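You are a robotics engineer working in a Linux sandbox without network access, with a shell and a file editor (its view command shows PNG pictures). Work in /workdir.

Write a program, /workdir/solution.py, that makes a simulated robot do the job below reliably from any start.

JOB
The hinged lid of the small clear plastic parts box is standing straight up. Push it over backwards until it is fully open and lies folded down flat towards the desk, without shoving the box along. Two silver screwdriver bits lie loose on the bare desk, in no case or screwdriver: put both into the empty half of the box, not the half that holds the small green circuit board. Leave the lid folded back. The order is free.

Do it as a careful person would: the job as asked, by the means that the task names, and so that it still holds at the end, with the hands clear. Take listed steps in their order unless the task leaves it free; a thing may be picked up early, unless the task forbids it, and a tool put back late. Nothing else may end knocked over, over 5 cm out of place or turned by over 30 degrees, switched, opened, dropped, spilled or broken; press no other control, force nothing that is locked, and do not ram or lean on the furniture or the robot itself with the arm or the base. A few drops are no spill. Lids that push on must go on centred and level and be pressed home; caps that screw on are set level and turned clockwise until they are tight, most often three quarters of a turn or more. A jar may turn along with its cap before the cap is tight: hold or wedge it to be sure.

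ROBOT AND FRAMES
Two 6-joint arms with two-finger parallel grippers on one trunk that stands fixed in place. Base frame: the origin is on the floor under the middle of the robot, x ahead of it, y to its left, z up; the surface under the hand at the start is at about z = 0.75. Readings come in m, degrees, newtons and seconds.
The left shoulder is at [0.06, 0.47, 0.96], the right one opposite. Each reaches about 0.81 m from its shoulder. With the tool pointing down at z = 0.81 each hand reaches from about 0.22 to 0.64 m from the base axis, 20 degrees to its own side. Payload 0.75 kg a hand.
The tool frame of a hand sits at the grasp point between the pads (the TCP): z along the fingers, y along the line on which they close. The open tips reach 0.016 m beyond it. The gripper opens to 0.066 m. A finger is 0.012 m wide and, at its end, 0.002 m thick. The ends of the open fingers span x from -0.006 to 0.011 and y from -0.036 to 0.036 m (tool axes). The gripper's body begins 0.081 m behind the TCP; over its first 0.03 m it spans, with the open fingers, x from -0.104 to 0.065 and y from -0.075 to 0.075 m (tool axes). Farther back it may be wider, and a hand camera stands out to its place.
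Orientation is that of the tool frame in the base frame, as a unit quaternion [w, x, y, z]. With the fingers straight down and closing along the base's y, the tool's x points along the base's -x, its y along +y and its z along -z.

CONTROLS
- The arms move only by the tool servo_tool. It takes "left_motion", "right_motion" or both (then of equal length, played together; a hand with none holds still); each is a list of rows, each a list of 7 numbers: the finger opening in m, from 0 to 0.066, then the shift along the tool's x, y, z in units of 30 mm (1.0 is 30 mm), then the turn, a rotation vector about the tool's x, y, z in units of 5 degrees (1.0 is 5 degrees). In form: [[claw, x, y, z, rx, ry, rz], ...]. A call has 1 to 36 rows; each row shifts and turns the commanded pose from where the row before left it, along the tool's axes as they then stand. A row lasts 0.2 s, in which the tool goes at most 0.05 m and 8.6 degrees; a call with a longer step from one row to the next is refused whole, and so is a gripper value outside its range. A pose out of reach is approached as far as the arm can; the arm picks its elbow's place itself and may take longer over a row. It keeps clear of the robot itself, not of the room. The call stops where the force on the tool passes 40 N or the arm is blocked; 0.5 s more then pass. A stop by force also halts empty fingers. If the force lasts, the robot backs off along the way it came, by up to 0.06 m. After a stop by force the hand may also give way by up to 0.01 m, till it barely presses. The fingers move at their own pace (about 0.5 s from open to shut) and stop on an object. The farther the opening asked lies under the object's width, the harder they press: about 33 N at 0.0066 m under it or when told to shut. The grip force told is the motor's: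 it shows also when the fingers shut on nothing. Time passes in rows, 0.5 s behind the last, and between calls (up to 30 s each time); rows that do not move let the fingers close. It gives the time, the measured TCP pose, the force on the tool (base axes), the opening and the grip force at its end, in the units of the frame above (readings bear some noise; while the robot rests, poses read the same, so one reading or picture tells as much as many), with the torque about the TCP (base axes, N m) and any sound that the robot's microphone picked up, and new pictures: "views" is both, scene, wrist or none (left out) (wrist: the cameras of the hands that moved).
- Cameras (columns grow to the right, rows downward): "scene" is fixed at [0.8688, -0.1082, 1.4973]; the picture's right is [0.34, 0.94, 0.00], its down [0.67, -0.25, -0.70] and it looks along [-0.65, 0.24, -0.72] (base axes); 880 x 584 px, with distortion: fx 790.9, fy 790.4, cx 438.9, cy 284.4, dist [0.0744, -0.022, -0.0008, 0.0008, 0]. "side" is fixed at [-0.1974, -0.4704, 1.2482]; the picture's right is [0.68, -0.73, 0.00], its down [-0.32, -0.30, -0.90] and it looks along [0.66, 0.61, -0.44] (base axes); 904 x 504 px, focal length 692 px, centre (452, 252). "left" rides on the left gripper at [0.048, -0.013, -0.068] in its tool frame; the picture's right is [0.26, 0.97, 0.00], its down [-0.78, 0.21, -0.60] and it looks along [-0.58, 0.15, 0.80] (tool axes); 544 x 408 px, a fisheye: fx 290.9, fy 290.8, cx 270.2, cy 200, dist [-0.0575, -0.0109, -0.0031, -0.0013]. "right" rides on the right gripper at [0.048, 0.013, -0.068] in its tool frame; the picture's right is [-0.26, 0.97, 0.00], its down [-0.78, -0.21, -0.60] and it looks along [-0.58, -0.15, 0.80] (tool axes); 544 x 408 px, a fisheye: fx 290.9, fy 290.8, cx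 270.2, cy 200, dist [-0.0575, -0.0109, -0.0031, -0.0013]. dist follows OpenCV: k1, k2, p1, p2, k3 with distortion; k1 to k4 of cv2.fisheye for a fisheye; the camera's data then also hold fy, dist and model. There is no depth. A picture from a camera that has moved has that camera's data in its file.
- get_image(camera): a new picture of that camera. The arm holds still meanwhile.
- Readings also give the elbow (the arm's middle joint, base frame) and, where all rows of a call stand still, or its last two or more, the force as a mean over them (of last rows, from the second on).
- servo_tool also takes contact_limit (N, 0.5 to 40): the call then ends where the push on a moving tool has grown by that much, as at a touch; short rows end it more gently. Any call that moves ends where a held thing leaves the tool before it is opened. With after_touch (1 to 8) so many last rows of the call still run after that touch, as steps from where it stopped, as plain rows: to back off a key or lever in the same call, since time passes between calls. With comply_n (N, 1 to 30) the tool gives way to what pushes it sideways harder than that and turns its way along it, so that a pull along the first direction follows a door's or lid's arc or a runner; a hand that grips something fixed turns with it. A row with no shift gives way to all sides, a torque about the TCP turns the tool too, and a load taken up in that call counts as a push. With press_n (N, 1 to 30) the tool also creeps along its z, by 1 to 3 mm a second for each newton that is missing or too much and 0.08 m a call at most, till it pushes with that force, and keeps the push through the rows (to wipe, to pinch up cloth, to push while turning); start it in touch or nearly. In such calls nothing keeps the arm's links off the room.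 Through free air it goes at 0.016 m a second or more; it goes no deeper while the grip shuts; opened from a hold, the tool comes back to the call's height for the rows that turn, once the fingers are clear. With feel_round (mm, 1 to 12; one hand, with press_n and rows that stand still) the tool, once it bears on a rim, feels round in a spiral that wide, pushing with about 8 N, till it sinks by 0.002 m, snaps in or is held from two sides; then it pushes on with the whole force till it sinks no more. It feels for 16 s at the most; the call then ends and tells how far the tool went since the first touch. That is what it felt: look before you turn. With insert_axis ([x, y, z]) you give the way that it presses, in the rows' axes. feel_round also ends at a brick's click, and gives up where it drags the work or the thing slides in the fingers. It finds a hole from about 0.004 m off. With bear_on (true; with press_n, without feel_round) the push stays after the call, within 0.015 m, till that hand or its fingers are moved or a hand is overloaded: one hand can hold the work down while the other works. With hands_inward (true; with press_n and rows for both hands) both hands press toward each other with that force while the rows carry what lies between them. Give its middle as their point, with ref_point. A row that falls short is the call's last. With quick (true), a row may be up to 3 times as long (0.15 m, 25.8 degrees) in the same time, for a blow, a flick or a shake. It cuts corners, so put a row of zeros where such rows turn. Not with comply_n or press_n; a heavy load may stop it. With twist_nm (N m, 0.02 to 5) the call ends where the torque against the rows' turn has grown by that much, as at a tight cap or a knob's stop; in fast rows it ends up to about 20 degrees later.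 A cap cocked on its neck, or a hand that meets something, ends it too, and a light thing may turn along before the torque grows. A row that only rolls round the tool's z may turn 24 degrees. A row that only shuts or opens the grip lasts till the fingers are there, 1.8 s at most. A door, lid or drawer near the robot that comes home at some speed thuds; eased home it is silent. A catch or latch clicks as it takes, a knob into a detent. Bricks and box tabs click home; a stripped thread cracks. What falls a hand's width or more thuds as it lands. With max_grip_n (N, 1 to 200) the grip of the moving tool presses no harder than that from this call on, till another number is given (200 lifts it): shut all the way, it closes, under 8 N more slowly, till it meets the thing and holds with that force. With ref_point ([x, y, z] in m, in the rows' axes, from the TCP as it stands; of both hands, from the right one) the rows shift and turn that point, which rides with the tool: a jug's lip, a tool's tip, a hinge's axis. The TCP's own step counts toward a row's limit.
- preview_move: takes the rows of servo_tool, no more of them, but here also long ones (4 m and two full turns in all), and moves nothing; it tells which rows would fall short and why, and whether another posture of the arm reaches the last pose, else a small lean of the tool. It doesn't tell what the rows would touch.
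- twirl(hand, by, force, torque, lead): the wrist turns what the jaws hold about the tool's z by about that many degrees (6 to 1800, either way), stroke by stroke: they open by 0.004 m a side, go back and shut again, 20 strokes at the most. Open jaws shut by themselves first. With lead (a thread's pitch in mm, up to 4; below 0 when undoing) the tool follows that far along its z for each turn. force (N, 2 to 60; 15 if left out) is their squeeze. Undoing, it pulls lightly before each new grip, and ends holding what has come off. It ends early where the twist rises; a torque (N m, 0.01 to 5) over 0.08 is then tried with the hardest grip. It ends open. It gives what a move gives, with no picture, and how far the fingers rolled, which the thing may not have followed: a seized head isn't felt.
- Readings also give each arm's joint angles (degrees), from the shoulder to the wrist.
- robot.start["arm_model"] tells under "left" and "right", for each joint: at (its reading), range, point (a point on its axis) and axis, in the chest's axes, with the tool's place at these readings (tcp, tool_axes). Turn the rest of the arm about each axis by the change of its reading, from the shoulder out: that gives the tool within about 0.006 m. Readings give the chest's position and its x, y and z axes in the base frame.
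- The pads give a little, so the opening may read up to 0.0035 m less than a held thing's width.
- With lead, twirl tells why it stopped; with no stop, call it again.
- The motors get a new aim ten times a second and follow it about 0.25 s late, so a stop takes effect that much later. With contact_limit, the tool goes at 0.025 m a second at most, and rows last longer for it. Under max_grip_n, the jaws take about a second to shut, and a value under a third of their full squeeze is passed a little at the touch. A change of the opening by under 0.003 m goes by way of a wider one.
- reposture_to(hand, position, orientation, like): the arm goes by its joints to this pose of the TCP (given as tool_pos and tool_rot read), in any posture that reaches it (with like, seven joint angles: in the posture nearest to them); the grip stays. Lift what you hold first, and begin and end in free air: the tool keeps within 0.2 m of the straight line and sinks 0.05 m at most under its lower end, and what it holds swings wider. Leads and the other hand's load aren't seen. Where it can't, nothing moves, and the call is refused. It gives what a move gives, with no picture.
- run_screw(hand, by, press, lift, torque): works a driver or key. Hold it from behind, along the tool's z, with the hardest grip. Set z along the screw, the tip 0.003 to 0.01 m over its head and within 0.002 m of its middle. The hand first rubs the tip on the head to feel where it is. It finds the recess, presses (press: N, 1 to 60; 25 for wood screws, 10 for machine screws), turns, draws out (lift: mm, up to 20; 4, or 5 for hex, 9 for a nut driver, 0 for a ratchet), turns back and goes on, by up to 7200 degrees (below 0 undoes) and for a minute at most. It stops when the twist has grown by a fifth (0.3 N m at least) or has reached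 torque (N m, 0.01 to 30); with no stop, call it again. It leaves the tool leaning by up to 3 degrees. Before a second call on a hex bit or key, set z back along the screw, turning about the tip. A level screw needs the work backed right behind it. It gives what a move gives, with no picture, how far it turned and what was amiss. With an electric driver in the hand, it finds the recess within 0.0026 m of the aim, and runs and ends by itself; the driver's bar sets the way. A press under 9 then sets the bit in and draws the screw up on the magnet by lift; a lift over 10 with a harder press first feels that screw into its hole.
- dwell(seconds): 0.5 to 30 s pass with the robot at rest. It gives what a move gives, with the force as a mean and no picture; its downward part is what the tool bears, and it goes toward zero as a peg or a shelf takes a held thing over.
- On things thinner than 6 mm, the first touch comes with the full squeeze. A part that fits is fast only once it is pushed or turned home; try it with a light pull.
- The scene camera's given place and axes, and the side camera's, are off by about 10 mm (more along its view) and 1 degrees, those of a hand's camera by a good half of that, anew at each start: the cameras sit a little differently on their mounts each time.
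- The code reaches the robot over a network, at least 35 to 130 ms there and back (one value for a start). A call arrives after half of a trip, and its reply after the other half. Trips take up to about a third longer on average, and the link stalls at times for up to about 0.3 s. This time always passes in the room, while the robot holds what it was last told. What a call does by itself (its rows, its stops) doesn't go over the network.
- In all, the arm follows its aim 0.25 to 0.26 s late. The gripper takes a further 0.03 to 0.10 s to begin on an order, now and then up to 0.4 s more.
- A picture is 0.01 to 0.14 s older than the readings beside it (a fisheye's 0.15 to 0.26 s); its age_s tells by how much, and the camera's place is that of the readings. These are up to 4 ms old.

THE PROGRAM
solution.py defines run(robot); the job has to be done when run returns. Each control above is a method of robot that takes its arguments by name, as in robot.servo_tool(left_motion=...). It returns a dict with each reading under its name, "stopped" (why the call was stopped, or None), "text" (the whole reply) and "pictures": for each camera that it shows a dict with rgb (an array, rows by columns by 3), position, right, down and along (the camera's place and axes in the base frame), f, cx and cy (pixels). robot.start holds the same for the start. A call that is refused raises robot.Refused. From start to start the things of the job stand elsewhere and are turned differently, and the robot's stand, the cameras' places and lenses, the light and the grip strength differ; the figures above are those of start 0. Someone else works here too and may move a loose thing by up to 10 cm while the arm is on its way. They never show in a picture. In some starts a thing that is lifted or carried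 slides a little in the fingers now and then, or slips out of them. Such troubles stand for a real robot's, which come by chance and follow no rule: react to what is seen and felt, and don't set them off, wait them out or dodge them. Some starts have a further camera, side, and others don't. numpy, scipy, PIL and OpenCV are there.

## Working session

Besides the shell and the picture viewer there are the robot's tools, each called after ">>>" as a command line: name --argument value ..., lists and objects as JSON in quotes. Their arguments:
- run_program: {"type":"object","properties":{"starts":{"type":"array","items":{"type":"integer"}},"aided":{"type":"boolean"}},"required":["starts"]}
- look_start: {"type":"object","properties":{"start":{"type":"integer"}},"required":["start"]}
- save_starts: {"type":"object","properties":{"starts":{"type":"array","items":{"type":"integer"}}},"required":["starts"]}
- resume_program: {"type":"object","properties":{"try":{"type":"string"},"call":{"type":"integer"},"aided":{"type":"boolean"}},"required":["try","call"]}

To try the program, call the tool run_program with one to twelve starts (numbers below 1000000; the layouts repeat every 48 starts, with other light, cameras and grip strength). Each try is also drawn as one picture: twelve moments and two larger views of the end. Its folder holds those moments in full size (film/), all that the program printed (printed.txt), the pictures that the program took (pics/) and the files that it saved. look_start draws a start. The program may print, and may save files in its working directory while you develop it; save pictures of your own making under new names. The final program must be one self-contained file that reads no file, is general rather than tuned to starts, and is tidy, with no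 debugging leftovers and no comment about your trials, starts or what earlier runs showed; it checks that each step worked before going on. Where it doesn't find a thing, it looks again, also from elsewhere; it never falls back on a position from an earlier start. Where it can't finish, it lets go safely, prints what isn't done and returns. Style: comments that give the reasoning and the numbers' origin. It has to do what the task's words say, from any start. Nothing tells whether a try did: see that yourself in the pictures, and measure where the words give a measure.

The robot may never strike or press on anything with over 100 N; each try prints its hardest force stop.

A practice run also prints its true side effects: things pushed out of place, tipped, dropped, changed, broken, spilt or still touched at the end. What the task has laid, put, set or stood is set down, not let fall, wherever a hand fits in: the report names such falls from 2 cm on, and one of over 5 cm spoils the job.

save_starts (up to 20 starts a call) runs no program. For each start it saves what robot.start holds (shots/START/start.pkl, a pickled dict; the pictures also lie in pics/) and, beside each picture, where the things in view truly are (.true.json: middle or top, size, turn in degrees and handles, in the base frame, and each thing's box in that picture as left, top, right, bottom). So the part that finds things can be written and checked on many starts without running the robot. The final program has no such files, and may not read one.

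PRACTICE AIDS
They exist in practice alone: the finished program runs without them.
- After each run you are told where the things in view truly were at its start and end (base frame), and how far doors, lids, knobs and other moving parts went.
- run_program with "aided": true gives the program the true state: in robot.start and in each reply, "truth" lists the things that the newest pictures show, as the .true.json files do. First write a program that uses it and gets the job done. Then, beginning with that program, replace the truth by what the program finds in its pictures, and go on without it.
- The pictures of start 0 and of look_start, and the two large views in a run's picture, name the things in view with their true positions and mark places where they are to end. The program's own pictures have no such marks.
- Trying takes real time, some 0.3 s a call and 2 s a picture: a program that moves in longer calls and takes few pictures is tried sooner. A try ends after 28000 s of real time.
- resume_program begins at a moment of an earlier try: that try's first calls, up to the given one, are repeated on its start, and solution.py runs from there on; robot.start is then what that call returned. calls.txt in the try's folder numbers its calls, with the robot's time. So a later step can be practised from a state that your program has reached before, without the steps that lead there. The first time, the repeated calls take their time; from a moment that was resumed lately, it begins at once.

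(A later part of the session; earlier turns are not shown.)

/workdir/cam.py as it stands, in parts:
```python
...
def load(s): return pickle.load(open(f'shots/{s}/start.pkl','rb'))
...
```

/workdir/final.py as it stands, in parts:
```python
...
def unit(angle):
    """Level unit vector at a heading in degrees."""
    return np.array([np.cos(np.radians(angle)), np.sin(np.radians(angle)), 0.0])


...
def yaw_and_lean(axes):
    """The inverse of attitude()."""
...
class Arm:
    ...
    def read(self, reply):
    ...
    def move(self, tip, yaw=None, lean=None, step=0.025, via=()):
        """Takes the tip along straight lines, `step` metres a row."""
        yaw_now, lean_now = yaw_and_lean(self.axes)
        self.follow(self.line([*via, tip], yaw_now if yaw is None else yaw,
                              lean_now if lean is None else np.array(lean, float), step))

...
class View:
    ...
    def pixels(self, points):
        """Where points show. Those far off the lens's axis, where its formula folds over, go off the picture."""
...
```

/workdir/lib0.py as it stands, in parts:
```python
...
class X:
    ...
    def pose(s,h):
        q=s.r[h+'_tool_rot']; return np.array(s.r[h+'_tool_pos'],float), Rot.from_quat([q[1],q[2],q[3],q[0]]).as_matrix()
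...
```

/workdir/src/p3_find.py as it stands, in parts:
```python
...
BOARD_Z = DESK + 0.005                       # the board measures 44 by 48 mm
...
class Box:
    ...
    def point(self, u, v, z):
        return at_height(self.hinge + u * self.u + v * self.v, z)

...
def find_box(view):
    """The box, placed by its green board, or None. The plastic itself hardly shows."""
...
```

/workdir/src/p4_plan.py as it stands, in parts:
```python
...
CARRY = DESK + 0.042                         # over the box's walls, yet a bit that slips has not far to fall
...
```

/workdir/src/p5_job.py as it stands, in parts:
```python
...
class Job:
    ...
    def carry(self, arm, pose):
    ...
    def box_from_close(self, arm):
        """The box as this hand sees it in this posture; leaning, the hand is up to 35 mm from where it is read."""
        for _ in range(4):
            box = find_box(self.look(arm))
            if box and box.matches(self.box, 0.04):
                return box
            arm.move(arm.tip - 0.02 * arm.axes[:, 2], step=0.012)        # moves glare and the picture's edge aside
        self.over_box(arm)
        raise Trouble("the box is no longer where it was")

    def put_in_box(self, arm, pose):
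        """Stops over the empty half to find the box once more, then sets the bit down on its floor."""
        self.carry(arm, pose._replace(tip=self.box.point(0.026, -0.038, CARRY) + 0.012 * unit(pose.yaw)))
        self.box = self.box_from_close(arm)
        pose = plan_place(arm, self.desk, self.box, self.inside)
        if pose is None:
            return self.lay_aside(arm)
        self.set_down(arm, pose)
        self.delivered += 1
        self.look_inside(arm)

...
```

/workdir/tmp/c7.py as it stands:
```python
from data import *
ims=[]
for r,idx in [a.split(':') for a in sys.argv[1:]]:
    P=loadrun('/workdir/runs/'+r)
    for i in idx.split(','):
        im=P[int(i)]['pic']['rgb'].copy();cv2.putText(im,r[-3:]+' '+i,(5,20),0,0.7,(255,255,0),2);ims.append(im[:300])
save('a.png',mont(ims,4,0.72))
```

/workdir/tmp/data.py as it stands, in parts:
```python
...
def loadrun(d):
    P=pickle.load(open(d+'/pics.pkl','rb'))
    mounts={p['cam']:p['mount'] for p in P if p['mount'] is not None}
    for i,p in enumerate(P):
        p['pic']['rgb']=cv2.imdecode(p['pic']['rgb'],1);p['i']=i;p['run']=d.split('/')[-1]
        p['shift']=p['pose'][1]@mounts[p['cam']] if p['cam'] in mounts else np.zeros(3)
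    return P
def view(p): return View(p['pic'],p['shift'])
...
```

```bash
cd /workdir; for s in 311 48; do grep -B24 -A8 -E "! box_from_close" runs/025_start$s/dev.txt | grep -vE "^ *[0-9.]+ +(way|< )" | cut -c1-170; echo; done
```

```text
 137.5    . l [0.5500 0.2491 0.7503] w0.0072 g0 [-15.3, 8.5, 7.6]  
 137.5    > lower left 0.748
 138.5     . l [0.5502 0.2491 0.7502] w0.0067 g0 [-17.5, 10.4, 9.6]  
 139.5     . l [0.5504 0.2491 0.7501] w0.0066 g0 [-17.4, 8.6, 13.7]  
 142.3    . l [0.5525 0.2481 0.7499] w0.0041 g8 [6.2, -1.9, 12.2]  
 144.1    . l [0.5518 0.2473 0.7920] w0.0042 g9 [0.3, -0.7, -7.5]  
 144.1  > deliver  left
 144.1   > put_in_box  left Pose([0.3246 -0.0275 0.7560] yaw17 lean[14.  9.] c5.1)
 144.1    > carry  left Pose([0.3454 -0.0335 0.7920] yaw17 lean[14.  9.] c5.1)
 151.4     . l [0.3482 -0.0320 0.7925] w0.0041 g8 [8.9, -18.6, -5.0]  
 151.4    > box_from_close  left
 151.4     pic 32 lid 170.0 [0.301, -0.063, 0.773] 103.0 f [0.349, -0.177, 0.752] c [0.357, -0.036, 0.8]
 152.9     . l [0.3417 -0.0322 0.8071] w0.0041 g8 [0.9, 2.6, -8.4]  
 152.9     pic 33 lid 170.0 [0.301, -0.063, 0.773] 103.0 f [0.349, -0.177, 0.752] c [0.35, -0.036, 0.815]
 154.5     . l [0.3354 -0.0327 0.8266] w0.0041 g8 [-0.2, 1.1, -6.0]  
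 154.5     pic 34 lid 170.0 [0.301, -0.063, 0.773] 103.0 f [0.349, -0.177, 0.752] c [0.344, -0.036, 0.835]
 156.0     . l [0.3308 -0.0384 0.8501] w0.0041 g8 [12.4, -27.6, -2.1]  
 156.0     pic 35 lid 170.0 [0.301, -0.063, 0.773] 103.0 f [0.349, -0.177, 0.752] c [0.339, -0.042, 0.858]
 157.5     . l [0.3238 -0.0363 0.8654] w0.0041 g8 [11.5, -28.3, -0.9]  
 158.9     . l [0.3240 -0.0388 0.8873] w0.0041 g9 [10.0, -23.2, 0.3]  
 165.9     . l [0.3289 -0.0458 0.8832] w0.0041 g8 [6.9, -12.8, -2.0]  
 165.9     pic 36 lid 170.0 [0.301, -0.063, 0.773] 103.0 f [0.349, -0.177, 0.752] c [0.325, -0.05, 0.884]
 165.9    ! box_from_close Trouble('the box is no longer where it was')
 165.9  > deliver  left
 165.9   > put_in_box  left Pose([0.3200 -0.0211 0.7560] yaw-166 lean[14. 12.] c3.5)
 165.9    > carry  left Pose([0.3112 -0.0357 0.7920] yaw-166 lean[14. 12.] c3.5)
 168.7     . l [0.3125 -0.0377 0.7936] w0.0041 g8 [-8.3, 26.0, 1.8]  
 168.7    > box_from_close  left
 168.7     pic 37 lid 170.0 [0.301, -0.063, 0.773] 103.0 f [0.349, -0.177, 0.752] c [0.309, -0.045, 0.797]

 220.2    . l [0.5577 0.2460 0.7502] w0.0088 g0 [-3.4, 2.1, 5.9]  
 220.2    > lower left 0.748
 221.2     . l [0.5579 0.2460 0.7501] w0.0083 g0 [-9.1, 4.5, 8.8]  
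 222.2     . l [0.5582 0.2460 0.7500] w0.0079 g0 [-7.6, 4.1, 10.3]  
 223.9    . l [0.5584 0.2458 0.7499] w0.0041 g6 [-7.9, 4.6, 9.7]  
 225.8    . l [0.5583 0.2462 0.7901] w0.0042 g7 [-3.2, 1.0, -8.4]  
 225.8  > deliver  left
 225.8   > put_in_box  left Pose([0.3078 -0.0137 0.7560] yaw97 lean[-5.  7.] c1.9)
 225.8    > carry  left Pose([0.3182 -0.0003 0.7920] yaw97 lean[-5.  7.] c1.9)
 233.6     . l [0.3206 0.0012 0.7904] w0.0042 g6 [15.2, -25.8, -6.5]  
 233.6    > box_from_close  left
 233.6     pic 47 lid 169.9 [0.341, -0.05, 0.773] -179.0 f [0.322, -0.022, 0.755] c [0.322, 0.016, 0.793]
 235.2     . l [0.3226 -0.0024 0.8129] w0.0042 g6 [-0.3, 1.2, -7.0]  
 235.2     pic 48 lid 169.9 [0.341, -0.05, 0.773] -179.0 f [0.322, -0.022, 0.755] c [0.324, 0.012, 0.816]
 236.6     . l [0.3240 -0.0053 0.8330] w0.0042 g6 [10.3, -18.7, -3.3]  
 236.6     pic 49 lid 169.9 [0.341, -0.05, 0.773] -179.0 f [0.322, -0.022, 0.755] c [0.325, 0.009, 0.836]
 238.1     . l [0.3250 -0.0069 0.8513] w0.0042 g7 [6.3, -12.7, -6.2]  
 238.1     pic 50 lid 169.9 [0.341, -0.05, 0.773] -179.0 f [0.322, -0.022, 0.755] c [0.326, 0.007, 0.854]
 239.5     . l [0.3246 -0.0075 0.8707] w0.0042 g6 [14.3, -27.1, -1.5]  
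 240.9     . l [0.3244 -0.0083 0.8874] w0.0042 g6 [12.1, -22.4, -0.4]  
 248.1     . l [0.3473 -0.0101 0.8815] w0.0042 g6 [6.0, -9.9, 5.0]  
 248.1     pic 51 lid 169.9 [0.341, -0.05, 0.773] -179.0 f [0.322, -0.022, 0.755] c [0.348, 0.004, 0.883]
 248.1    ! box_from_close Trouble('the box is no longer where it was')
 248.1  > deliver  left
 248.1   > put_in_box  left Pose([0.3091 -0.0239 0.7560] yaw90 lean[-4.  4.] c1.2)
 248.1    > carry  left Pose([0.3211 -0.0179 0.7920] yaw90 lean[-4.  4.] c1.2)
 255.4     . l [0.3192 -0.0191 0.7940] w0.0040 g6 [-0.8, 1.9, 4.5]  
 255.4    > box_from_close  left
 255.4     pic 52 lid 169.9 [0.341, -0.05, 0.773] -179.0 f [0.322, -0.022, 0.755] c [0.321, -0.004, 0.796]
```

```bash
cd /workdir/tmp; python c7.py 025_start311:32,33,34,35 025_start48:47,48,49,50; cat > e7.py <<'EOF'
from data import *
import p3_find as F
for r,I in (('025_start311',range(32,38)),('025_start48',range(47,53))):
    P=loadrun('/workdir/runs/'+r)
    for i in I:
        p=P[i];b=F.find_box(view(p));print(r,i,p['box'][0].round(3),round(p['box'][1]),b and (b.board.round(3),round(b.yaw)),p['T']['spare motor board']['centre'] if 'spare motor board' in p['T'] else '',np.degrees(p['tilt']).round(1))
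EOF
python e7.py; grep -E "<survey|<inspect|> fetch|<inside" ../runs/025_start311/dev.txt ../runs/025_start48/dev.txt | cut -c1-200
```

```text
025_start311 32 [ 0.351 -0.092  0.755] 107 None [0.344, -0.086, 0.755] [0. 0. 0.]
025_start311 33 [ 0.351 -0.092  0.755] 107 None [0.344, -0.086, 0.755] [0. 0. 0.]
025_start311 34 [ 0.351 -0.092  0.755] 107 None [0.344, -0.086, 0.755] [0. 0. 0.]
025_start311 35 [ 0.351 -0.092  0.755] 107 None [0.344, -0.086, 0.755] [0. 0. 0.]
025_start311 36 [ 0.351 -0.092  0.755] 107 (array([ 0.337, -0.088,  0.755]), 104) [0.344, -0.086, 0.755] [0. 0. 0.]
025_start311 37 [ 0.337 -0.088  0.755] 104 (array([ 0.34 , -0.079,  0.755]), 104) [0.344, -0.086, 0.755] [0. 0. 0.]
025_start48 47 [ 0.376 -0.005  0.755] -173 None [0.371, -0.011, 0.757] [0. 0. 0.]
025_start48 48 [ 0.376 -0.005  0.755] -173 None [0.371, -0.011, 0.757] [0. 0. 0.]
025_start48 49 [ 0.376 -0.005  0.755] -173 None [0.371, -0.011, 0.757] [0. 0. 0.]
025_start48 50 [ 0.376 -0.005  0.755] -173 None [0.371, -0.011, 0.757] [0. 0. 0.]
025_start48 51 [ 0.376 -0.005  0.755] -173 (array([ 0.378, -0.03 ,  0.755]), -180) [0.371, -0.011, 0.757] [0. 0. 0.]
025_start48 52 [ 0.378 -0.03   0.755] -180 (array([ 0.372, -0.024,  0.755]), -180) [0.371, -0.011, 0.757] [0. 0. 0.]
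../runs/025_start311/dev.txt:  41.4  <survey Box([0.2985 -0.0841] 108) [Bit([0.5486 0.2436] ax85 q0.19), Bit([0.3389 -0.1889] ax-145 q0.18), Bit([0.5096 0.2263] ax160 q0.03)] ['[-0.0011 0.0062 0.0047]
../runs/025_start311/dev.txt:  51.9   <inspect Box([0.3062 -0.0720] 107) lid 93.31220034590108 tilt [ 1.6 -2.9]
../runs/025_start311/dev.txt:  66.1   <inspect Box([0.3051 -0.0741] 107) lid 93.04333703414126 tilt [ 1.7 -2.3]
../runs/025_start311/dev.txt:  86.8   <inspect Box([0.3054 -0.0733] 107) lid 170.0 tilt [ 1.8 -2.6]
../runs/025_start311/dev.txt:  86.8  > fetch  Bit([0.5486 0.2436] ax85 q0.19)
../runs/025_start311/dev.txt: 185.7    <inside [0.026, 0.056]
../runs/025_start311/dev.txt: 185.7  > fetch  Bit([0.3389 -0.1889] ax-145 q0.18)
../runs/025_start311/dev.txt: 239.1    <inside [0.027, 0.037]
../runs/025_start311/dev.txt: 250.2  <inspect Box([0.3061 -0.0760] 107) lid 170.0 tilt [ 1.8 -2.3]
../runs/025_start48/dev.txt:  40.6  <survey Box([0.3543 -0.0661] -172) [Bit([0.3475 -0.1973] ax-144 q0.18), Bit([0.5689 0.2508] ax86 q0.16)] ['[-0.0034 0.0019 -0.0027]', '[-0.0050 0.0020 -0.0013]']
../runs/025_start48/dev.txt:  47.5   <inspect Box([0.3471 -0.0520] -173) lid 99.04015113711488 tilt [ 5.6 -1.3]
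../runs/025_start48/dev.txt:  94.2   <inspect Box([0.3485 -0.0521] -173) lid 98.40078763708973 tilt [ 5.4 -1.2]
../runs/025_start48/dev.txt: 108.1   <inspect Box([0.3478 -0.0529] -173) lid 98.0640056788354 tilt [ 5.4 -0.8]
../runs/025_start48/dev.txt: 129.1   <inspect Box([0.3494 -0.0517] -174) lid 170.0 tilt [ 5.1 -1.5]
../runs/025_start48/dev.txt: 129.1  > fetch  Bit([0.3500 -0.1805] ax-143 q1.00)
../runs/025_start48/dev.txt: 194.3    <inside [0.017]
../runs/025_start48/dev.txt: 194.3  > fetch  Bit([0.5689 0.2508] ax86 q0.16)
../runs/025_start48/dev.txt: 271.7    <inside [0.039, 0.020]
../runs/025_start48/dev.txt: 283.9  <inspect Box([0.3469 -0.0519] -176) lid 170.0 tilt [ 5.4 -1.2]
```

View /workdir/tmp/a.png

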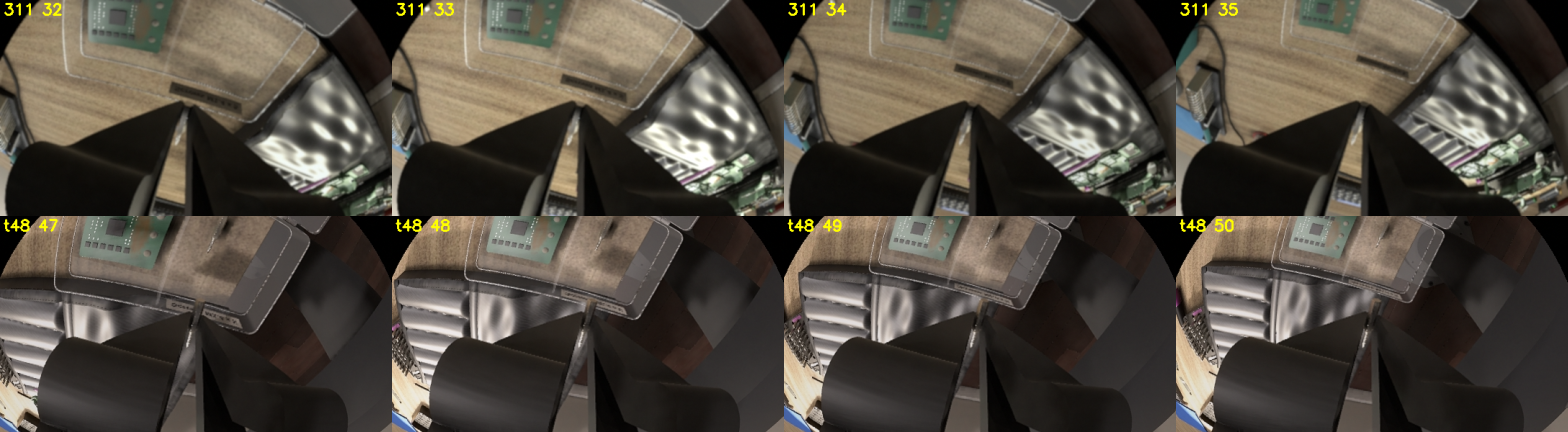

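```bash
cd /workdir; python - <<'EOF'
def sub(f,a,b):
    s=open(f).read(); assert s.count(a)==1,(f,a,s.count(a)); open(f,'w').write(s.replace(a,b))
sub('src/p5_job.py','''            arm.move(arm.tip - 0.02 * arm.axes[:, 2], step=0.012)        # moves glare and the picture's edge aside
''','''            arm.move(arm.tip + arm.axes @ [0.008, 0.0, -0.015], step=0.012)      # moves glare and the picture's edge
''')
sub('src/p5_job.py','''        self.carry(arm, pose._replace(tip=self.box.point(0.026, -0.038, CARRY) + 0.012 * unit(pose.yaw)))
''','''        ahead = unit(pose.yaw)               # the board is in view when the fingers point 10 mm beyond its middle
        beyond = 0.01 - (CARRY - BOARD_Z) * np.tan(np.radians(pose.lean @ ahead[:2]))
        self.carry(arm, pose._replace(tip=self.box.point(0.026, -0.038, CARRY) + beyond * ahead))
''')
EOF
awk 'length>120{print FILENAME": "FNR}' src/p*.py; python build.py dev; cd tmp; cat > e8.py <<'EOF'
from data import *
import p3_find as F
P=pickle.load(open('e2.pkl','rb'))
R=[]
for p in P:
    if p['stack'][-1]!='put_in_box': continue
    p['pic']['rgb']=cv2.imdecode(p['pic']['rgb'],1);v=view(p);b=F.find_box(v)
    yaw,lean=yaw_and_lean(p['pose'][1])
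    if b:
        c=np.array([b.board+0.022*i*b.u+0.024*j*b.v for i in(-1,1) for j in (-1,1)]);px=v.pixels(c)
        R.append((lean@unit(yaw)[:2],lean@unit(yaw+90)[:2],px[:,1].min(),px[:,1].max(),px[:,0].min(),px[:,0].max()))
R=np.array(R)
for lo,hi in ((-40,-15),(-15,-6),(-6,6),(6,15),(15,40)):
    m=(R[:,0]>=lo)&(R[:,0]<hi)
    if m.any(): print(lo,hi,m.sum(),'top',np.percentile(R[m,2],[0,25,50,100]).round(),'bottom',np.percentile(R[m,3],[0,50,100]).round(),'cols',R[m,4].min().round(),R[m,5].max().round())
EOF
python e8.py
```

```text
-40 -15 1 top [66. 66. 66. 66.] bottom [189. 189. 189.] cols 309.0 419.0
-15 -6 7 top [-100.   34.   52.   90.] bottom [128. 156. 205.] cols -100.0 498.0
-6 6 83 top [-100.   24.   40.  103.] bottom [ 93. 146. 219.] cols -100.0 474.0
6 15 13 top [-100.   18.   47.   77.] bottom [105. 161. 194.] cols -100.0 488.0
15 40 18 top [-100.   17.   41.   80.] bottom [101. 145. 167.] cols -100.0 503.0
```

```bash
cd /workdir; python - <<'EOF'
def sub(f,a,b):
    s=open(f).read(); assert s.count(a)==1,(f,a,s.count(a)); open(f,'w').write(s.replace(a,b))
sub('src/p5_job.py','''the fingers point 10 mm beyond its middle
        beyond = 0.01 -''','''the fingers point 5 mm beyond its middle
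        beyond = 0.005 -''')
EOF
python build.py; rm -rf tmp/src_v6; cp -r src tmp/src_v6; cp solution.py tmp/solution_v6.py; python -c "import solution"; wc solution.py; python - <<'EOF'
import random
random.seed(5)
L=list(range(48));random.shuffle(L)
print([[48*random.randint(8,40)+l for l in L[k:k+12]] for k in range(0,48,12)])
EOF
```

```text
 1264  8729 68773 solution.py
[[1547, 1330, 441, 1528, 1658, 896, 859, 1173, 622, 1429, 1316, 429], [1430, 618, 1321, 1468, 1313, 1843, 1358, 916, 1826, 1851, 924, 533], [1160, 445, 1471, 1619, 432, 1668, 1506, 1542, 408, 1775, 510, 935], [967, 730, 1107, 1791, 1469, 1921, 1473, 1193, 1820, 694, 1504, 1287]]
```

>>> run_program --starts '[1547,1330,441,1528,1658,896,859,1173,622,1429,1316,429]'

```text
start 1547: the program ran to its end; ended at 307 s after 221 calls; force stops 0; side effects: none; picture: runs/026_start1547/film.png
truly, at the start (base frame, m): clear parts box lid middle [0.401, -0.084, 0.811], turned to 94.8 degrees (shut 0.0, open 170.0); 1.8 mm flat bit middle [0.399, -0.177, 0.752], turned -60.0 degrees; clear parts box top [0.431, -0.043, 0.752], turned 108.0 degrees; 1.8 mm cross bit middle [0.606, 0.254, 0.752], turned 174.0 degrees; soldering station middle [0.435, -0.3, 0.796], turned 90.0 degrees; temperature dial middle [0.503, -0.28, 0.775], turned to -0.0 degrees (shut -60.0, open 60.0); soldering station power button middle [0.495, -0.331, 0.783], slid to -0.0 (shut 0.0, open 0.002); spare motor board middle [0.448, -0.102, 0.755], turned -162.0 degrees; rear right second propeller blade middle [0.363, 0.214, 0.8], turned to -0.0 degrees (shut 0.0, open 360.0); clear parts box middle [0.44, -0.072, 0.761], turned 108.0 degrees; soldering station plug middle [0.472, -0.51, 0.835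], turned 180.0 degrees; soldering station cord middle [0.453, -0.44, 0.762]; rear right motor middle [0.362, 0.247, 0.794], turned to 0.0 degrees (shut 0.0, open 360.0); rear right first propeller blade middle [0.389, 0.248, 0.8], turned to 0.0 degrees (shut 0.0, open 360.0); tool roll pocket flap middle [0.427, 0.091, 0.758], turned to -0.0 degrees (shut 150.0, open 0.0); soldering iron stand middle [0.621, -0.222, 0.777], turned -90.0 degrees
truly, at the end (base frame, m): clear parts box lid middle [0.368, -0.096, 0.78], turned to 170.0 degrees (shut 0.0, open 170.0); 1.8 mm flat bit middle [0.414, -0.042, 0.754], turned -71.0 degrees; clear parts box top [0.43, -0.044, 0.752], turned 108.0 degrees; 1.8 mm cross bit middle [0.435, -0.061, 0.754], turned 106.0 degrees; chipped propeller blade middle [0.333, 0.398, 0.8], turned to -0.0 degrees (shut 0.0, open 360.0); rear left first propeller blade middle [0.353, 0.402, 0.799], turned to 0.0 degrees (shut 0.0, open 360.0); rear left motor middle [0.342, 0.427, 0.793], turned to 0.0 degrees (shut 0.0, open 360.0); rear left drone arm middle [0.357, 0.409, 0.784], turned to 0.0 degrees (shut 0.0, open 100.0); front left second propeller blade middle [0.459, 0.409, 0.821], turned to 0.0 degrees (shut 0.0, open 360.0); 6 mm nut driver bit middle [0.35, 0.357, 0.767], turned -89.0 degrees; 5.5 mm nut driver bit middle [0.351, 0.348, 0.767], turned -89.0 degrees; 5 mm nut driver bit middle [0.351, 0.366, 0.767], turned -89.0 degrees; front left first propeller blade middle [0.46, 0.419, 0.819], turned to 0.0 degrees (shut 0.0, open 360.0); 4.8 mm nut driver bit middle [0.352, 0.375, 0.767], turned -89.0 degrees; screw of the rear right first propeller blade middle [0.362, 0.248, 0.801], turned -90.0 degrees; 4.5 mm nut driver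 bit middle [0.35, 0.34, 0.767], turned -89.0 degrees
truly, parts that move: clear parts box lid turns from 0 (shut) to 170 (open) degrees: 94.8 at the start, 63.5 to 170 on the way, 170 at the end; temperature dial turns from -60 (shut) to 60 (open) degrees: -0 at the start, -0 to -0 on the way, -0 at the end; soldering station power button slides from 0 (shut) to 2 (open) mm: -0 at the start, -0 to -0 on the way, -0 at the end; rear right second propeller blade turns from 0 (shut) to 360 (open) degrees: -0 at the start, -0 to -0 on the way, -0 at the end; rear right motor turns from 0 (shut) to 360 (open) degrees: 0 at the start, 0 to 0 on the way, 0 at the end; rear right first propeller blade turns from 0 (shut) to 360 (open) degrees: 0 at the start, 0 to 0 on the way, 0 at the end; tool roll pocket flap turns from 150 (shut) to 0 (open) degrees: -0 at the start, -0 to -0 on the way, -0 at the end; battery door turns from 75 (shut) to 0 (open) degrees: -0 at the start, -0 to -0 on the way, -0 at the end
Done: the lid lies flat and both bits are in the box.

start 1330: the program ran to its end; ended at 195 s after 137 calls; force stops 0; side effects: none; picture: runs/026_start1330/film.png
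truly, at the start (base frame, m): clear parts box lid middle [0.437, 0.002, 0.811], turned to 94.8 degrees (shut 0.0, open 170.0); 1.8 mm flat bit middle [0.399, -0.177, 0.752], turned -60.0 degrees; clear parts box top [0.475, -0.032, 0.752], turned 13.0 degrees; 1.8 mm cross bit middle [0.606, 0.254, 0.752], turned 174.0 degrees; rear right second propeller blade middle [0.363, 0.214, 0.8], turned to -0.0 degrees (shut 0.0, open 360.0); rear right motor middle [0.362, 0.247, 0.794], turned to 0.0 degrees (shut 0.0, open 360.0); rear right first propeller blade middle [0.389, 0.248, 0.8], turned to 0.0 degrees (shut 0.0, open 360.0); rear right drone arm middle [0.373, 0.269, 0.785], turned to 0.0 degrees (shut 0.0, open 100.0); front right second propeller blade middle [0.496, 0.232, 0.821], turned to -0.0 degrees (shut 0.0, open 360.0); battery door middle [0.391, 0.207, 0.76], turned to -0.0 degrees (shut 75.0, open 0.0); front right motor middle [0.488, 0.262, 0.815], turned to 0.0 degrees (shut 0.0, open 360.0); pry tool middle [0.461, 0.162, 0.771], turned -90.0 degrees; front right first propeller blade middle [0.513, 0.27, 0.821], turned to -0.0 degrees (shut 0.0, open 360.0); front right drone arm middle [0.482, 0.276, 0.801], turned to 0.0 degrees (shut 0.0, open 100.0); tool roll pocket flap middle [0.427, 0.091, 0.758], turned to -0.0 degrees (shut 150.0, open 0.0); 3.2 mm nut driver bit middle [0.348, 0.313, 0.767], turned -89.0 degrees
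truly, at the end (base frame, m): clear parts box lid middle [0.425, 0.035, 0.78], turned to 170.0 degrees (shut 0.0, open 170.0); 1.8 mm flat bit middle [0.491, -0.04, 0.754], turned 21.0 degrees; clear parts box top [0.472, -0.032, 0.752], turned 13.0 degrees; 1.8 mm cross bit middle [0.486, -0.048, 0.754], turned -173.0 degrees; chipped propeller blade middle [0.333, 0.398, 0.8], turned to -0.0 degrees (shut 0.0, open 360.0); rear left first propeller blade middle [0.353, 0.402, 0.799], turned to 0.0 degrees (shut 0.0, open 360.0); rear left motor middle [0.342, 0.427, 0.793], turned to 0.0 degrees (shut 0.0, open 360.0); rear left drone arm middle [0.357, 0.409, 0.784], turned to 0.0 degrees (shut 0.0, open 100.0); front left second propeller blade middle [0.459, 0.409, 0.821], turned to 0.0 degrees (shut 0.0, open 360.0); 6 mm nut driver bit middle [0.35, 0.357, 0.767], turned -89.0 degrees; 5.5 mm nut driver bit middle [0.351, 0.348, 0.767], turned -89.0 degrees; 5 mm nut driver bit middle [0.351, 0.366, 0.767], turned -89.0 degrees; 4.8 mm nut driver bit middle [0.352, 0.375, 0.767], turned -89.0 degrees; 4.5 mm nut driver bit middle [0.35, 0.34, 0.767], turned -89.0 degrees; front left first propeller blade middle [0.46, 0.419, 0.819], turned to 0.0 degrees (shut 0.0, open 360.0); 3.5 mm nut driver bit middle [0.35, 0.331, 0.767], turned -89.0 degrees
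truly, parts that move: clear parts box lid turns from 0 (shut) to 170 (open) degrees: 94.8 at the start, 94.8 to 170 on the way, 170 at the end; rear right second propeller blade turns from 0 (shut) to 360 (open) degrees: -0 at the start, -0 to -0 on the way, -0 at the end; rear right motor turns from 0 (shut) to 360 (open) degrees: 0 at the start, 0 to 0 on the way, 0 at the end; rear right first propeller blade turns from 0 (shut) to 360 (open) degrees: 0 at the start, 0 to 0 on the way, 0 at the end; rear right drone arm turns from 0 (shut) to 100 (open) degrees: 0 at the start, 0 to 0 on the way, 0 at the end; front right second propeller blade turns from 0 (shut) to 360 (open) degrees: -0 at the start, -0 to -0 on the way, -0 at the end; battery door turns from 75 (shut) to 0 (open) degrees: -0 at the start, -0 to -0 on the way, -0 at the end; front right motor turns from 0 (shut) to 360 (open) degrees: 0 at the start, 0 to 0 on the way, 0 at the end
Done: the lid lies flat and both bits are in the box.

start 441: the program ran to its end; ended at 294 s after 212 calls; force stops 0; side effects: none; picture: runs/026_start441/film.png
truly, at the start (base frame, m): clear parts box lid middle [0.331, -0.079, 0.811], turned to 94.8 degrees (shut 0.0, open 170.0); 1.8 mm flat bit middle [0.299, -0.127, 0.752], turned -60.0 degrees; clear parts box top [0.312, -0.031, 0.752], turned 166.0 degrees; 1.8 mm cross bit middle [0.506, 0.304, 0.752], turned 174.0 degrees; front right second propeller blade middle [0.396, 0.282, 0.821], turned to -0.0 degrees (shut 0.0, open 360.0); pry tool middle [0.361, 0.212, 0.771], turned -90.0 degrees; 3.2 mm hex bit middle [0.443, 0.154, 0.765], turned -61.0 degrees; small bit case middle [0.408, 0.17, 0.757], turned -61.0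 degrees; 3.2 mm star bit middle [0.445, 0.17, 0.765], turned -61.0 degrees; 3.1 mm star bit middle [0.442, 0.176, 0.765], turned -61.0 degrees; 3.7 mm flat bit middle [0.449, 0.164, 0.765], turned -61.0 degrees; 2.7 mm hex bit middle [0.439, 0.182, 0.765], turned -61.0 degrees; 3.9 mm flat bit middle [0.452, 0.159, 0.765], turned -61.0 degrees; 4 mm cross bit middle [0.455, 0.153, 0.765], turned -61.0 degrees; 3.1 mm hex bit middle [0.461, 0.172, 0.765], turned -61.0 degrees; 3.2 mm star bit middle [0.458, 0.177, 0.765], turned -61.0 degrees
truly, at the end (base frame, m): clear parts box lid middle [0.32, -0.111, 0.78], turned to 170.0 degrees (shut 0.0, open 170.0); 1.8 mm flat bit middle [0.301, -0.044, 0.754], turned -10.0 degrees; clear parts box top [0.31, -0.03, 0.752], turned 165.0 degrees; 1.8 mm cross bit middle [0.319, -0.023, 0.754], turned 168.0 degrees; soldering station plug middle [0.372, -0.46, 0.835], turned 180.0 degrees; front right motor middle [0.388, 0.312, 0.815], turned to 0.0 degrees (shut 0.0, open 360.0); front right first propeller blade middle [0.413, 0.32, 0.821], turned to -0.0 degrees (shut 0.0, open 360.0); front left second propeller blade middle [0.359, 0.459, 0.821], turned to 0.0 degrees (shut 0.0, open 360.0); front right second propeller blade middle [0.396, 0.282, 0.821], turned to -0.0 degrees (shut 0.0, open 360.0); front right drone arm middle [0.382, 0.326, 0.801], turned to 0.0 degrees (shut 0.0, open 100.0); front left first propeller blade middle [0.36, 0.469, 0.819], turned to 0.0 degrees (shut 0.0, open 360.0); rear right first propeller blade middle [0.289, 0.298, 0.8], turned to 0.0 degrees (shut 0.0, open 360.0); camera drone middle [0.337, 0.394, 0.789], turned -87.0 degrees; drone camera middle [0.401, 0.404, 0.791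], turned to 0.0 degrees (shut 0.0, open -85.0); rear right drone arm middle [0.273, 0.319, 0.785], turned to 0.0 degrees (shut 0.0, open 100.0); rear right motor middle [0.262, 0.297, 0.794], turned to 0.0 degrees (shut 0.0, open 360.0)
truly, parts that move: clear parts box lid turns from 0 (shut) to 170 (open) degrees: 94.8 at the start, 63.8 to 170 on the way, 170 at the end; front right second propeller blade turns from 0 (shut) to 360 (open) degrees: -0 at the start, -0 to -0 on the way, -0 at the end; rear right second propeller blade turns from 0 (shut) to 360 (open) degrees: -0 at the start, -0 to -0 on the way, -0 at the end; rear right first propeller blade turns from 0 (shut) to 360 (open) degrees: 0 at the start, 0 to 0 on the way, 0 at the end; rear right motor turns from 0 (shut) to 360 (open) degrees: 0 at the start, 0 to 0 on the way, 0 at the end; rear right drone arm turns from 0 (shut) to 100 (open) degrees: 0 at the start, 0 to 0 on the way, 0 at the end; battery door turns from 75 (shut) to 0 (open) degrees: -0 at the start, -0 to -0 on the way, -0 at the end; front right motor turns from 0 (shut) to 360 (open) degrees: 0 at the start, 0 to 0 on the way, 0 at the end
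Done: the lid lies flat and both bits are in the box.

start 1528: the program ran to its end; ended at 304 s after 209 calls; force stops 0; side effects: none; picture: runs/026_start1528/film.png
truly, at the start (base frame, m): clear parts box lid middle [0.319, -0.076, 0.811], turned to 94.8 degrees (shut 0.0, open 170.0); 1.8 mm flat bit middle [0.299, -0.127, 0.752], turned -60.0 degrees; clear parts box top [0.309, -0.026, 0.752], turned 155.0 degrees; 1.8 mm cross bit middle [0.506, 0.304, 0.752], turned 174.0 degrees; soldering station middle [0.335, -0.25, 0.796], turned 90.0 degrees; temperature dial middle [0.403, -0.23, 0.775], turned to -0.0 degrees (shut -60.0, open 60.0); tool roll pocket flap middle [0.327, 0.141, 0.758], turned to -0.0 degrees (shut 150.0, open 0.0); soldering station power button middle [0.395, -0.281, 0.783], slid to -0.0 (shut 0.0, open 0.002); pry tool middle [0.361, 0.212, 0.771], turned -90.0 degrees; small bit case middle [0.408, 0.17, 0.757], turned -61.0 degrees; front right second propeller blade middle [0.396, 0.282, 0.821], turned to -0.0 degrees (shut 0.0, open 360.0); 3.2 mm hex bit middle [0.443, 0.154, 0.765], turned -61.0 degrees; rear right second propeller blade middle [0.263, 0.264, 0.8], turned to -0.0 degrees (shut 0.0, open 360.0); 3.9 mm flat bit middle [0.452, 0.159, 0.765], turned -61.0 degrees; 3.7 mm flat bit middle [0.449, 0.164, 0.765], turned -61.0 degrees; 3.2 mm star bit middle [0.445, 0.17, 0.765], turned -61.0 degrees
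truly, at the end (base frame, m): clear parts box lid middle [0.306, -0.109, 0.78], turned to 170.0 degrees (shut 0.0, open 170.0); 1.8 mm flat bit middle [0.304, -0.022, 0.754], turned 157.0 degrees; clear parts box top [0.311, -0.027, 0.752], turned 155.0 degrees; 1.8 mm cross bit middle [0.31, -0.039, 0.754], turned 154.0 degrees; soldering station plug middle [0.372, -0.46, 0.835], turned 180.0 degrees; front right motor middle [0.388, 0.312, 0.815], turned to 0.0 degrees (shut 0.0, open 360.0); front right first propeller blade middle [0.413, 0.32, 0.821], turned to -0.0 degrees (shut 0.0, open 360.0); front right second propeller blade middle [0.396, 0.282, 0.821], turned to -0.0 degrees (shut 0.0, open 360.0); front left second propeller blade middle [0.359, 0.459, 0.821], turned to 0.0 degrees (shut 0.0, open 360.0); front right drone arm middle [0.382, 0.326, 0.801], turned to 0.0 degrees (shut 0.0, open 100.0); rear right first propeller blade middle [0.289, 0.298, 0.8], turned to 0.0 degrees (shut 0.0, open 360.0); front left first propeller blade middle [0.36, 0.469, 0.819], turned to 0.0 degrees (shut 0.0, open 360.0); camera drone middle [0.337, 0.394, 0.789], turned -87.0 degrees; rear right motor middle [0.262, 0.297, 0.794], turned to 0.0 degrees (shut 0.0, open 360.0); rear right drone arm middle [0.273, 0.319, 0.785], turned to 0.0 degrees (shut 0.0, open 100.0); drone camera middle [0.401, 0.404, 0.791], turned to 0.0 degrees (shut 0.0, open -85.0)
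truly, parts that move: clear parts box lid turns from 0 (shut) to 170 (open) degrees: 94.8 at the start, 59.6 to 170 on the way, 170 at the end; temperature dial turns from -60 (shut) to 60 (open) degrees: -0 at the start, -0 to -0 on the way, -0 at the end; tool roll pocket flap turns from 150 (shut) to 0 (open) degrees: -0 at the start, -0 to -0 on the way, -0 at the end; soldering station power button slides from 0 (shut) to 2 (open) mm: -0 at the start, -0 to -0 on the way, -0 at the end; front right second propeller blade turns from 0 (shut) to 360 (open) degrees: -0 at the start, -0 to -0 on the way, -0 at the end; rear right second propeller blade turns from 0 (shut) to 360 (open) degrees: -0 at the start, -0 to -0 on the way, -0 at the end; rear right motor turns from 0 (shut) to 360 (open) degrees: 0 at the start, 0 to 0 on the way, 0 at the end; rear right first propeller blade turns from 0 (shut) to 360 (open) degrees: 0 at the start, 0 to 0 on the way, 0 at the end
Done: the lid lies flat and both bits are in the box.

start 1658: the program ran to its end; ended at 240 s after 168 calls; force stops 0; side effects: none; picture: runs/026_start1658/film.png
truly, at the start (base frame, m): clear parts box lid middle [0.436, -0.045, 0.811], turned to 94.8 degrees (shut 0.0, open 170.0); 1.8 mm flat bit middle [0.349, -0.177, 0.752], turned -60.0 degrees; clear parts box top [0.453, -0.093, 0.752], turned -16.0 degrees; 1.8 mm cross bit middle [0.556, 0.254, 0.752], turned 174.0 degrees; rear right second propeller blade middle [0.313, 0.214, 0.8], turned to -0.0 degrees (shut 0.0, open 360.0); rear right first propeller blade middle [0.339, 0.248, 0.8], turned to 0.0 degrees (shut 0.0, open 360.0); front right second propeller blade middle [0.446, 0.232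, 0.821], turned to -0.0 degrees (shut 0.0, open 360.0); rear right motor middle [0.312, 0.247, 0.794], turned to 0.0 degrees (shut 0.0, open 360.0); front right motor middle [0.438, 0.262, 0.815], turned to 0.0 degrees (shut 0.0, open 360.0); rear right drone arm middle [0.323, 0.269, 0.785], turned to 0.0 degrees (shut 0.0, open 100.0); front right first propeller blade middle [0.463, 0.27, 0.821], turned to -0.0 degrees (shut 0.0, open 360.0); pry tool middle [0.411, 0.162, 0.771], turned -90.0 degrees; battery door middle [0.341, 0.207, 0.76], turned to -0.0 degrees (shut 75.0, open 0.0); front right drone arm middle [0.432, 0.276, 0.801], turned to 0.0 degrees (shut 0.0, open 100.0); soldering station middle [0.385, -0.3, 0.796], turned 90.0 degrees; drone top cover middle [0.411, 0.213, 0.766], turned 97.0 degrees
truly, at the end (base frame, m): clear parts box lid middle [0.445, -0.01, 0.78], turned to 170.0 degrees (shut 0.0, open 170.0); 1.8 mm flat bit middle [0.457, -0.104, 0.754], turned -15.0 degrees; clear parts box top [0.453, -0.091, 0.752], turned -16.0 degrees; 1.8 mm cross bit middle [0.434, -0.097, 0.754], turned -29.0 degrees; front left second propeller blade middle [0.409, 0.409, 0.821], turned to 0.0 degrees (shut 0.0, open 360.0); front left first propeller blade middle [0.41, 0.419, 0.819], turned to 0.0 degrees (shut 0.0, open 360.0); rear left first propeller blade middle [0.303, 0.402, 0.799], turned to 0.0 degrees (shut 0.0, open 360.0); chipped propeller blade middle [0.283, 0.398, 0.8], turned to -0.0 degrees (shut 0.0, open 360.0); soldering station middle [0.385, -0.3, 0.796], turned 90.0 degrees; front left motor middle [0.421, 0.438, 0.814], turned to -0.0 degrees (shut 0.0, open 360.0); rear left motor middle [0.292, 0.427, 0.793],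 turned to 0.0 degrees (shut 0.0, open 360.0); camera drone middle [0.387, 0.344, 0.789], turned -87.0 degrees; rear left drone arm middle [0.307, 0.409, 0.784], turned to 0.0 degrees (shut 0.0, open 100.0); front left drone arm middle [0.417, 0.424, 0.8], turned to 0.0 degrees (shut 0.0, open 100.0); 6 mm nut driver bit middle [0.3, 0.357, 0.767], turned -89.0 degrees; 5 mm nut driver bit middle [0.301, 0.366, 0.767], turned -89.0 degrees
truly, parts that move: clear parts box lid turns from 0 (shut) to 170 (open) degrees: 94.8 at the start, 94.8 to 170 on the way, 170 at the end; rear right second propeller blade turns from 0 (shut) to 360 (open) degrees: -0 at the start, -0 to -0 on the way, -0 at the end; rear right first propeller blade turns from 0 (shut) to 360 (open) degrees: 0 at the start, 0 to 0 on the way, 0 at the end; front right second propeller blade turns from 0 (shut) to 360 (open) degrees: -0 at the start, -0 to -0 on the way, -0 at the end; rear right motor turns from 0 (shut) to 360 (open) degrees: 0 at the start, 0 to 0 on the way, 0 at the end; front right motor turns from 0 (shut) to 360 (open) degrees: 0 at the start, 0 to 0 on the way, 0 at the end; rear right drone arm turns from 0 (shut) to 100 (open) degrees: 0 at the start, 0 to 0 on the way, 0 at the end; front right first propeller blade turns from 0 (shut) to 360 (open) degrees: -0 at the start, -0 to -0 on the way, -0 at the end
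Done: the lid lies flat and both bits are in the box.

start 896: the program ran to its end; ended at 251 s after 168 calls; force stops 0; side effects: none; picture: runs/026_start896/film.png
truly, at the start (base frame, m): clear parts box lid middle [0.4, -0.097, 0.811], turned to 94.8 degrees (shut 0.0, open 170.0); 1.8 mm flat bit middle [0.349, -0.227, 0.752], turned -60.0 degrees; clear parts box top [0.451, -0.094, 0.752], turned 58.0 degrees; 1.8 mm cross bit middle [0.556, 0.204, 0.752], turned 174.0 degrees; soldering station middle [0.385, -0.35, 0.796], turned 90.0 degrees; temperature dial middle [0.453, -0.33, 0.775], turned to -0.0 degrees (shut -60.0, open 60.0); soldering station power button middle [0.444, -0.381, 0.783], slid to -0.0 (shut 0.0, open 0.002); rear right second propeller blade middle [0.313, 0.164, 0.8], turned to -0.0 degrees (shut 0.0, open 360.0); rear right first propeller blade middle [0.339, 0.198, 0.8], turned to 0.0 degrees (shut 0.0, open 360.0); rear right motor middle [0.312, 0.197, 0.794], turned to 0.0 degrees (shut 0.0, open 360.0); front right second propeller blade middle [0.446, 0.182, 0.821], turned to -0.0 degrees (shut 0.0, open 360.0); tool roll pocket flap middle [0.377, 0.041, 0.758], turned to -0.0 degrees (shut 150.0, open 0.0); rear right drone arm middle [0.323, 0.219, 0.785], turned to 0.0 degrees (shut 0.0, open 100.0); battery door middle [0.341, 0.157, 0.76], turned to -0.0 degrees (shut 75.0, open 0.0); pry tool middle [0.411, 0.112, 0.771], turned -90.0 degrees; soldering iron middle [0.578, -0.273, 0.787], turned -90.0 degrees
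truly, at the end (base frame, m): clear parts box lid middle [0.368, -0.08, 0.78], turned to 170.0 degrees (shut 0.0, open 170.0); 1.8 mm flat bit middle [0.451, -0.096, 0.754], turned -121.0 degrees; clear parts box top [0.448, -0.096, 0.752], turned 57.0 degrees; 1.8 mm cross bit middle [0.468, -0.096, 0.754], turned -125.0 degrees; front left second propeller blade middle [0.409, 0.359, 0.821], turned to 0.0 degrees (shut 0.0, open 360.0); front left first propeller blade middle [0.41, 0.369, 0.819], turned to 0.0 degrees (shut 0.0, open 360.0); rear left first propeller blade middle [0.303, 0.352, 0.799], turned to 0.0 degrees (shut 0.0, open 360.0); chipped propeller blade middle [0.283, 0.348, 0.8], turned to -0.0 degrees (shut 0.0, open 360.0); soldering station middle [0.385, -0.35, 0.796], turned 90.0 degrees; front left motor middle [0.421, 0.388, 0.814], turned to -0.0 degrees (shut 0.0, open 360.0); rear left motor middle [0.292, 0.377, 0.793], turned to 0.0 degrees (shut 0.0, open 360.0); rear left drone arm middle [0.307, 0.359, 0.784], turned to 0.0 degrees (shut 0.0, open 100.0); front left drone arm middle [0.417, 0.374, 0.8], turned to 0.0 degrees (shut 0.0, open 100.0); camera drone middle [0.387, 0.294, 0.789], turned -87.0 degrees; 4.8 mm nut driver bit middle [0.302, 0.325, 0.767], turned -89.0 degrees; 5 mm nut driver bit middle [0.301, 0.316, 0.767], turned -89.0 degrees
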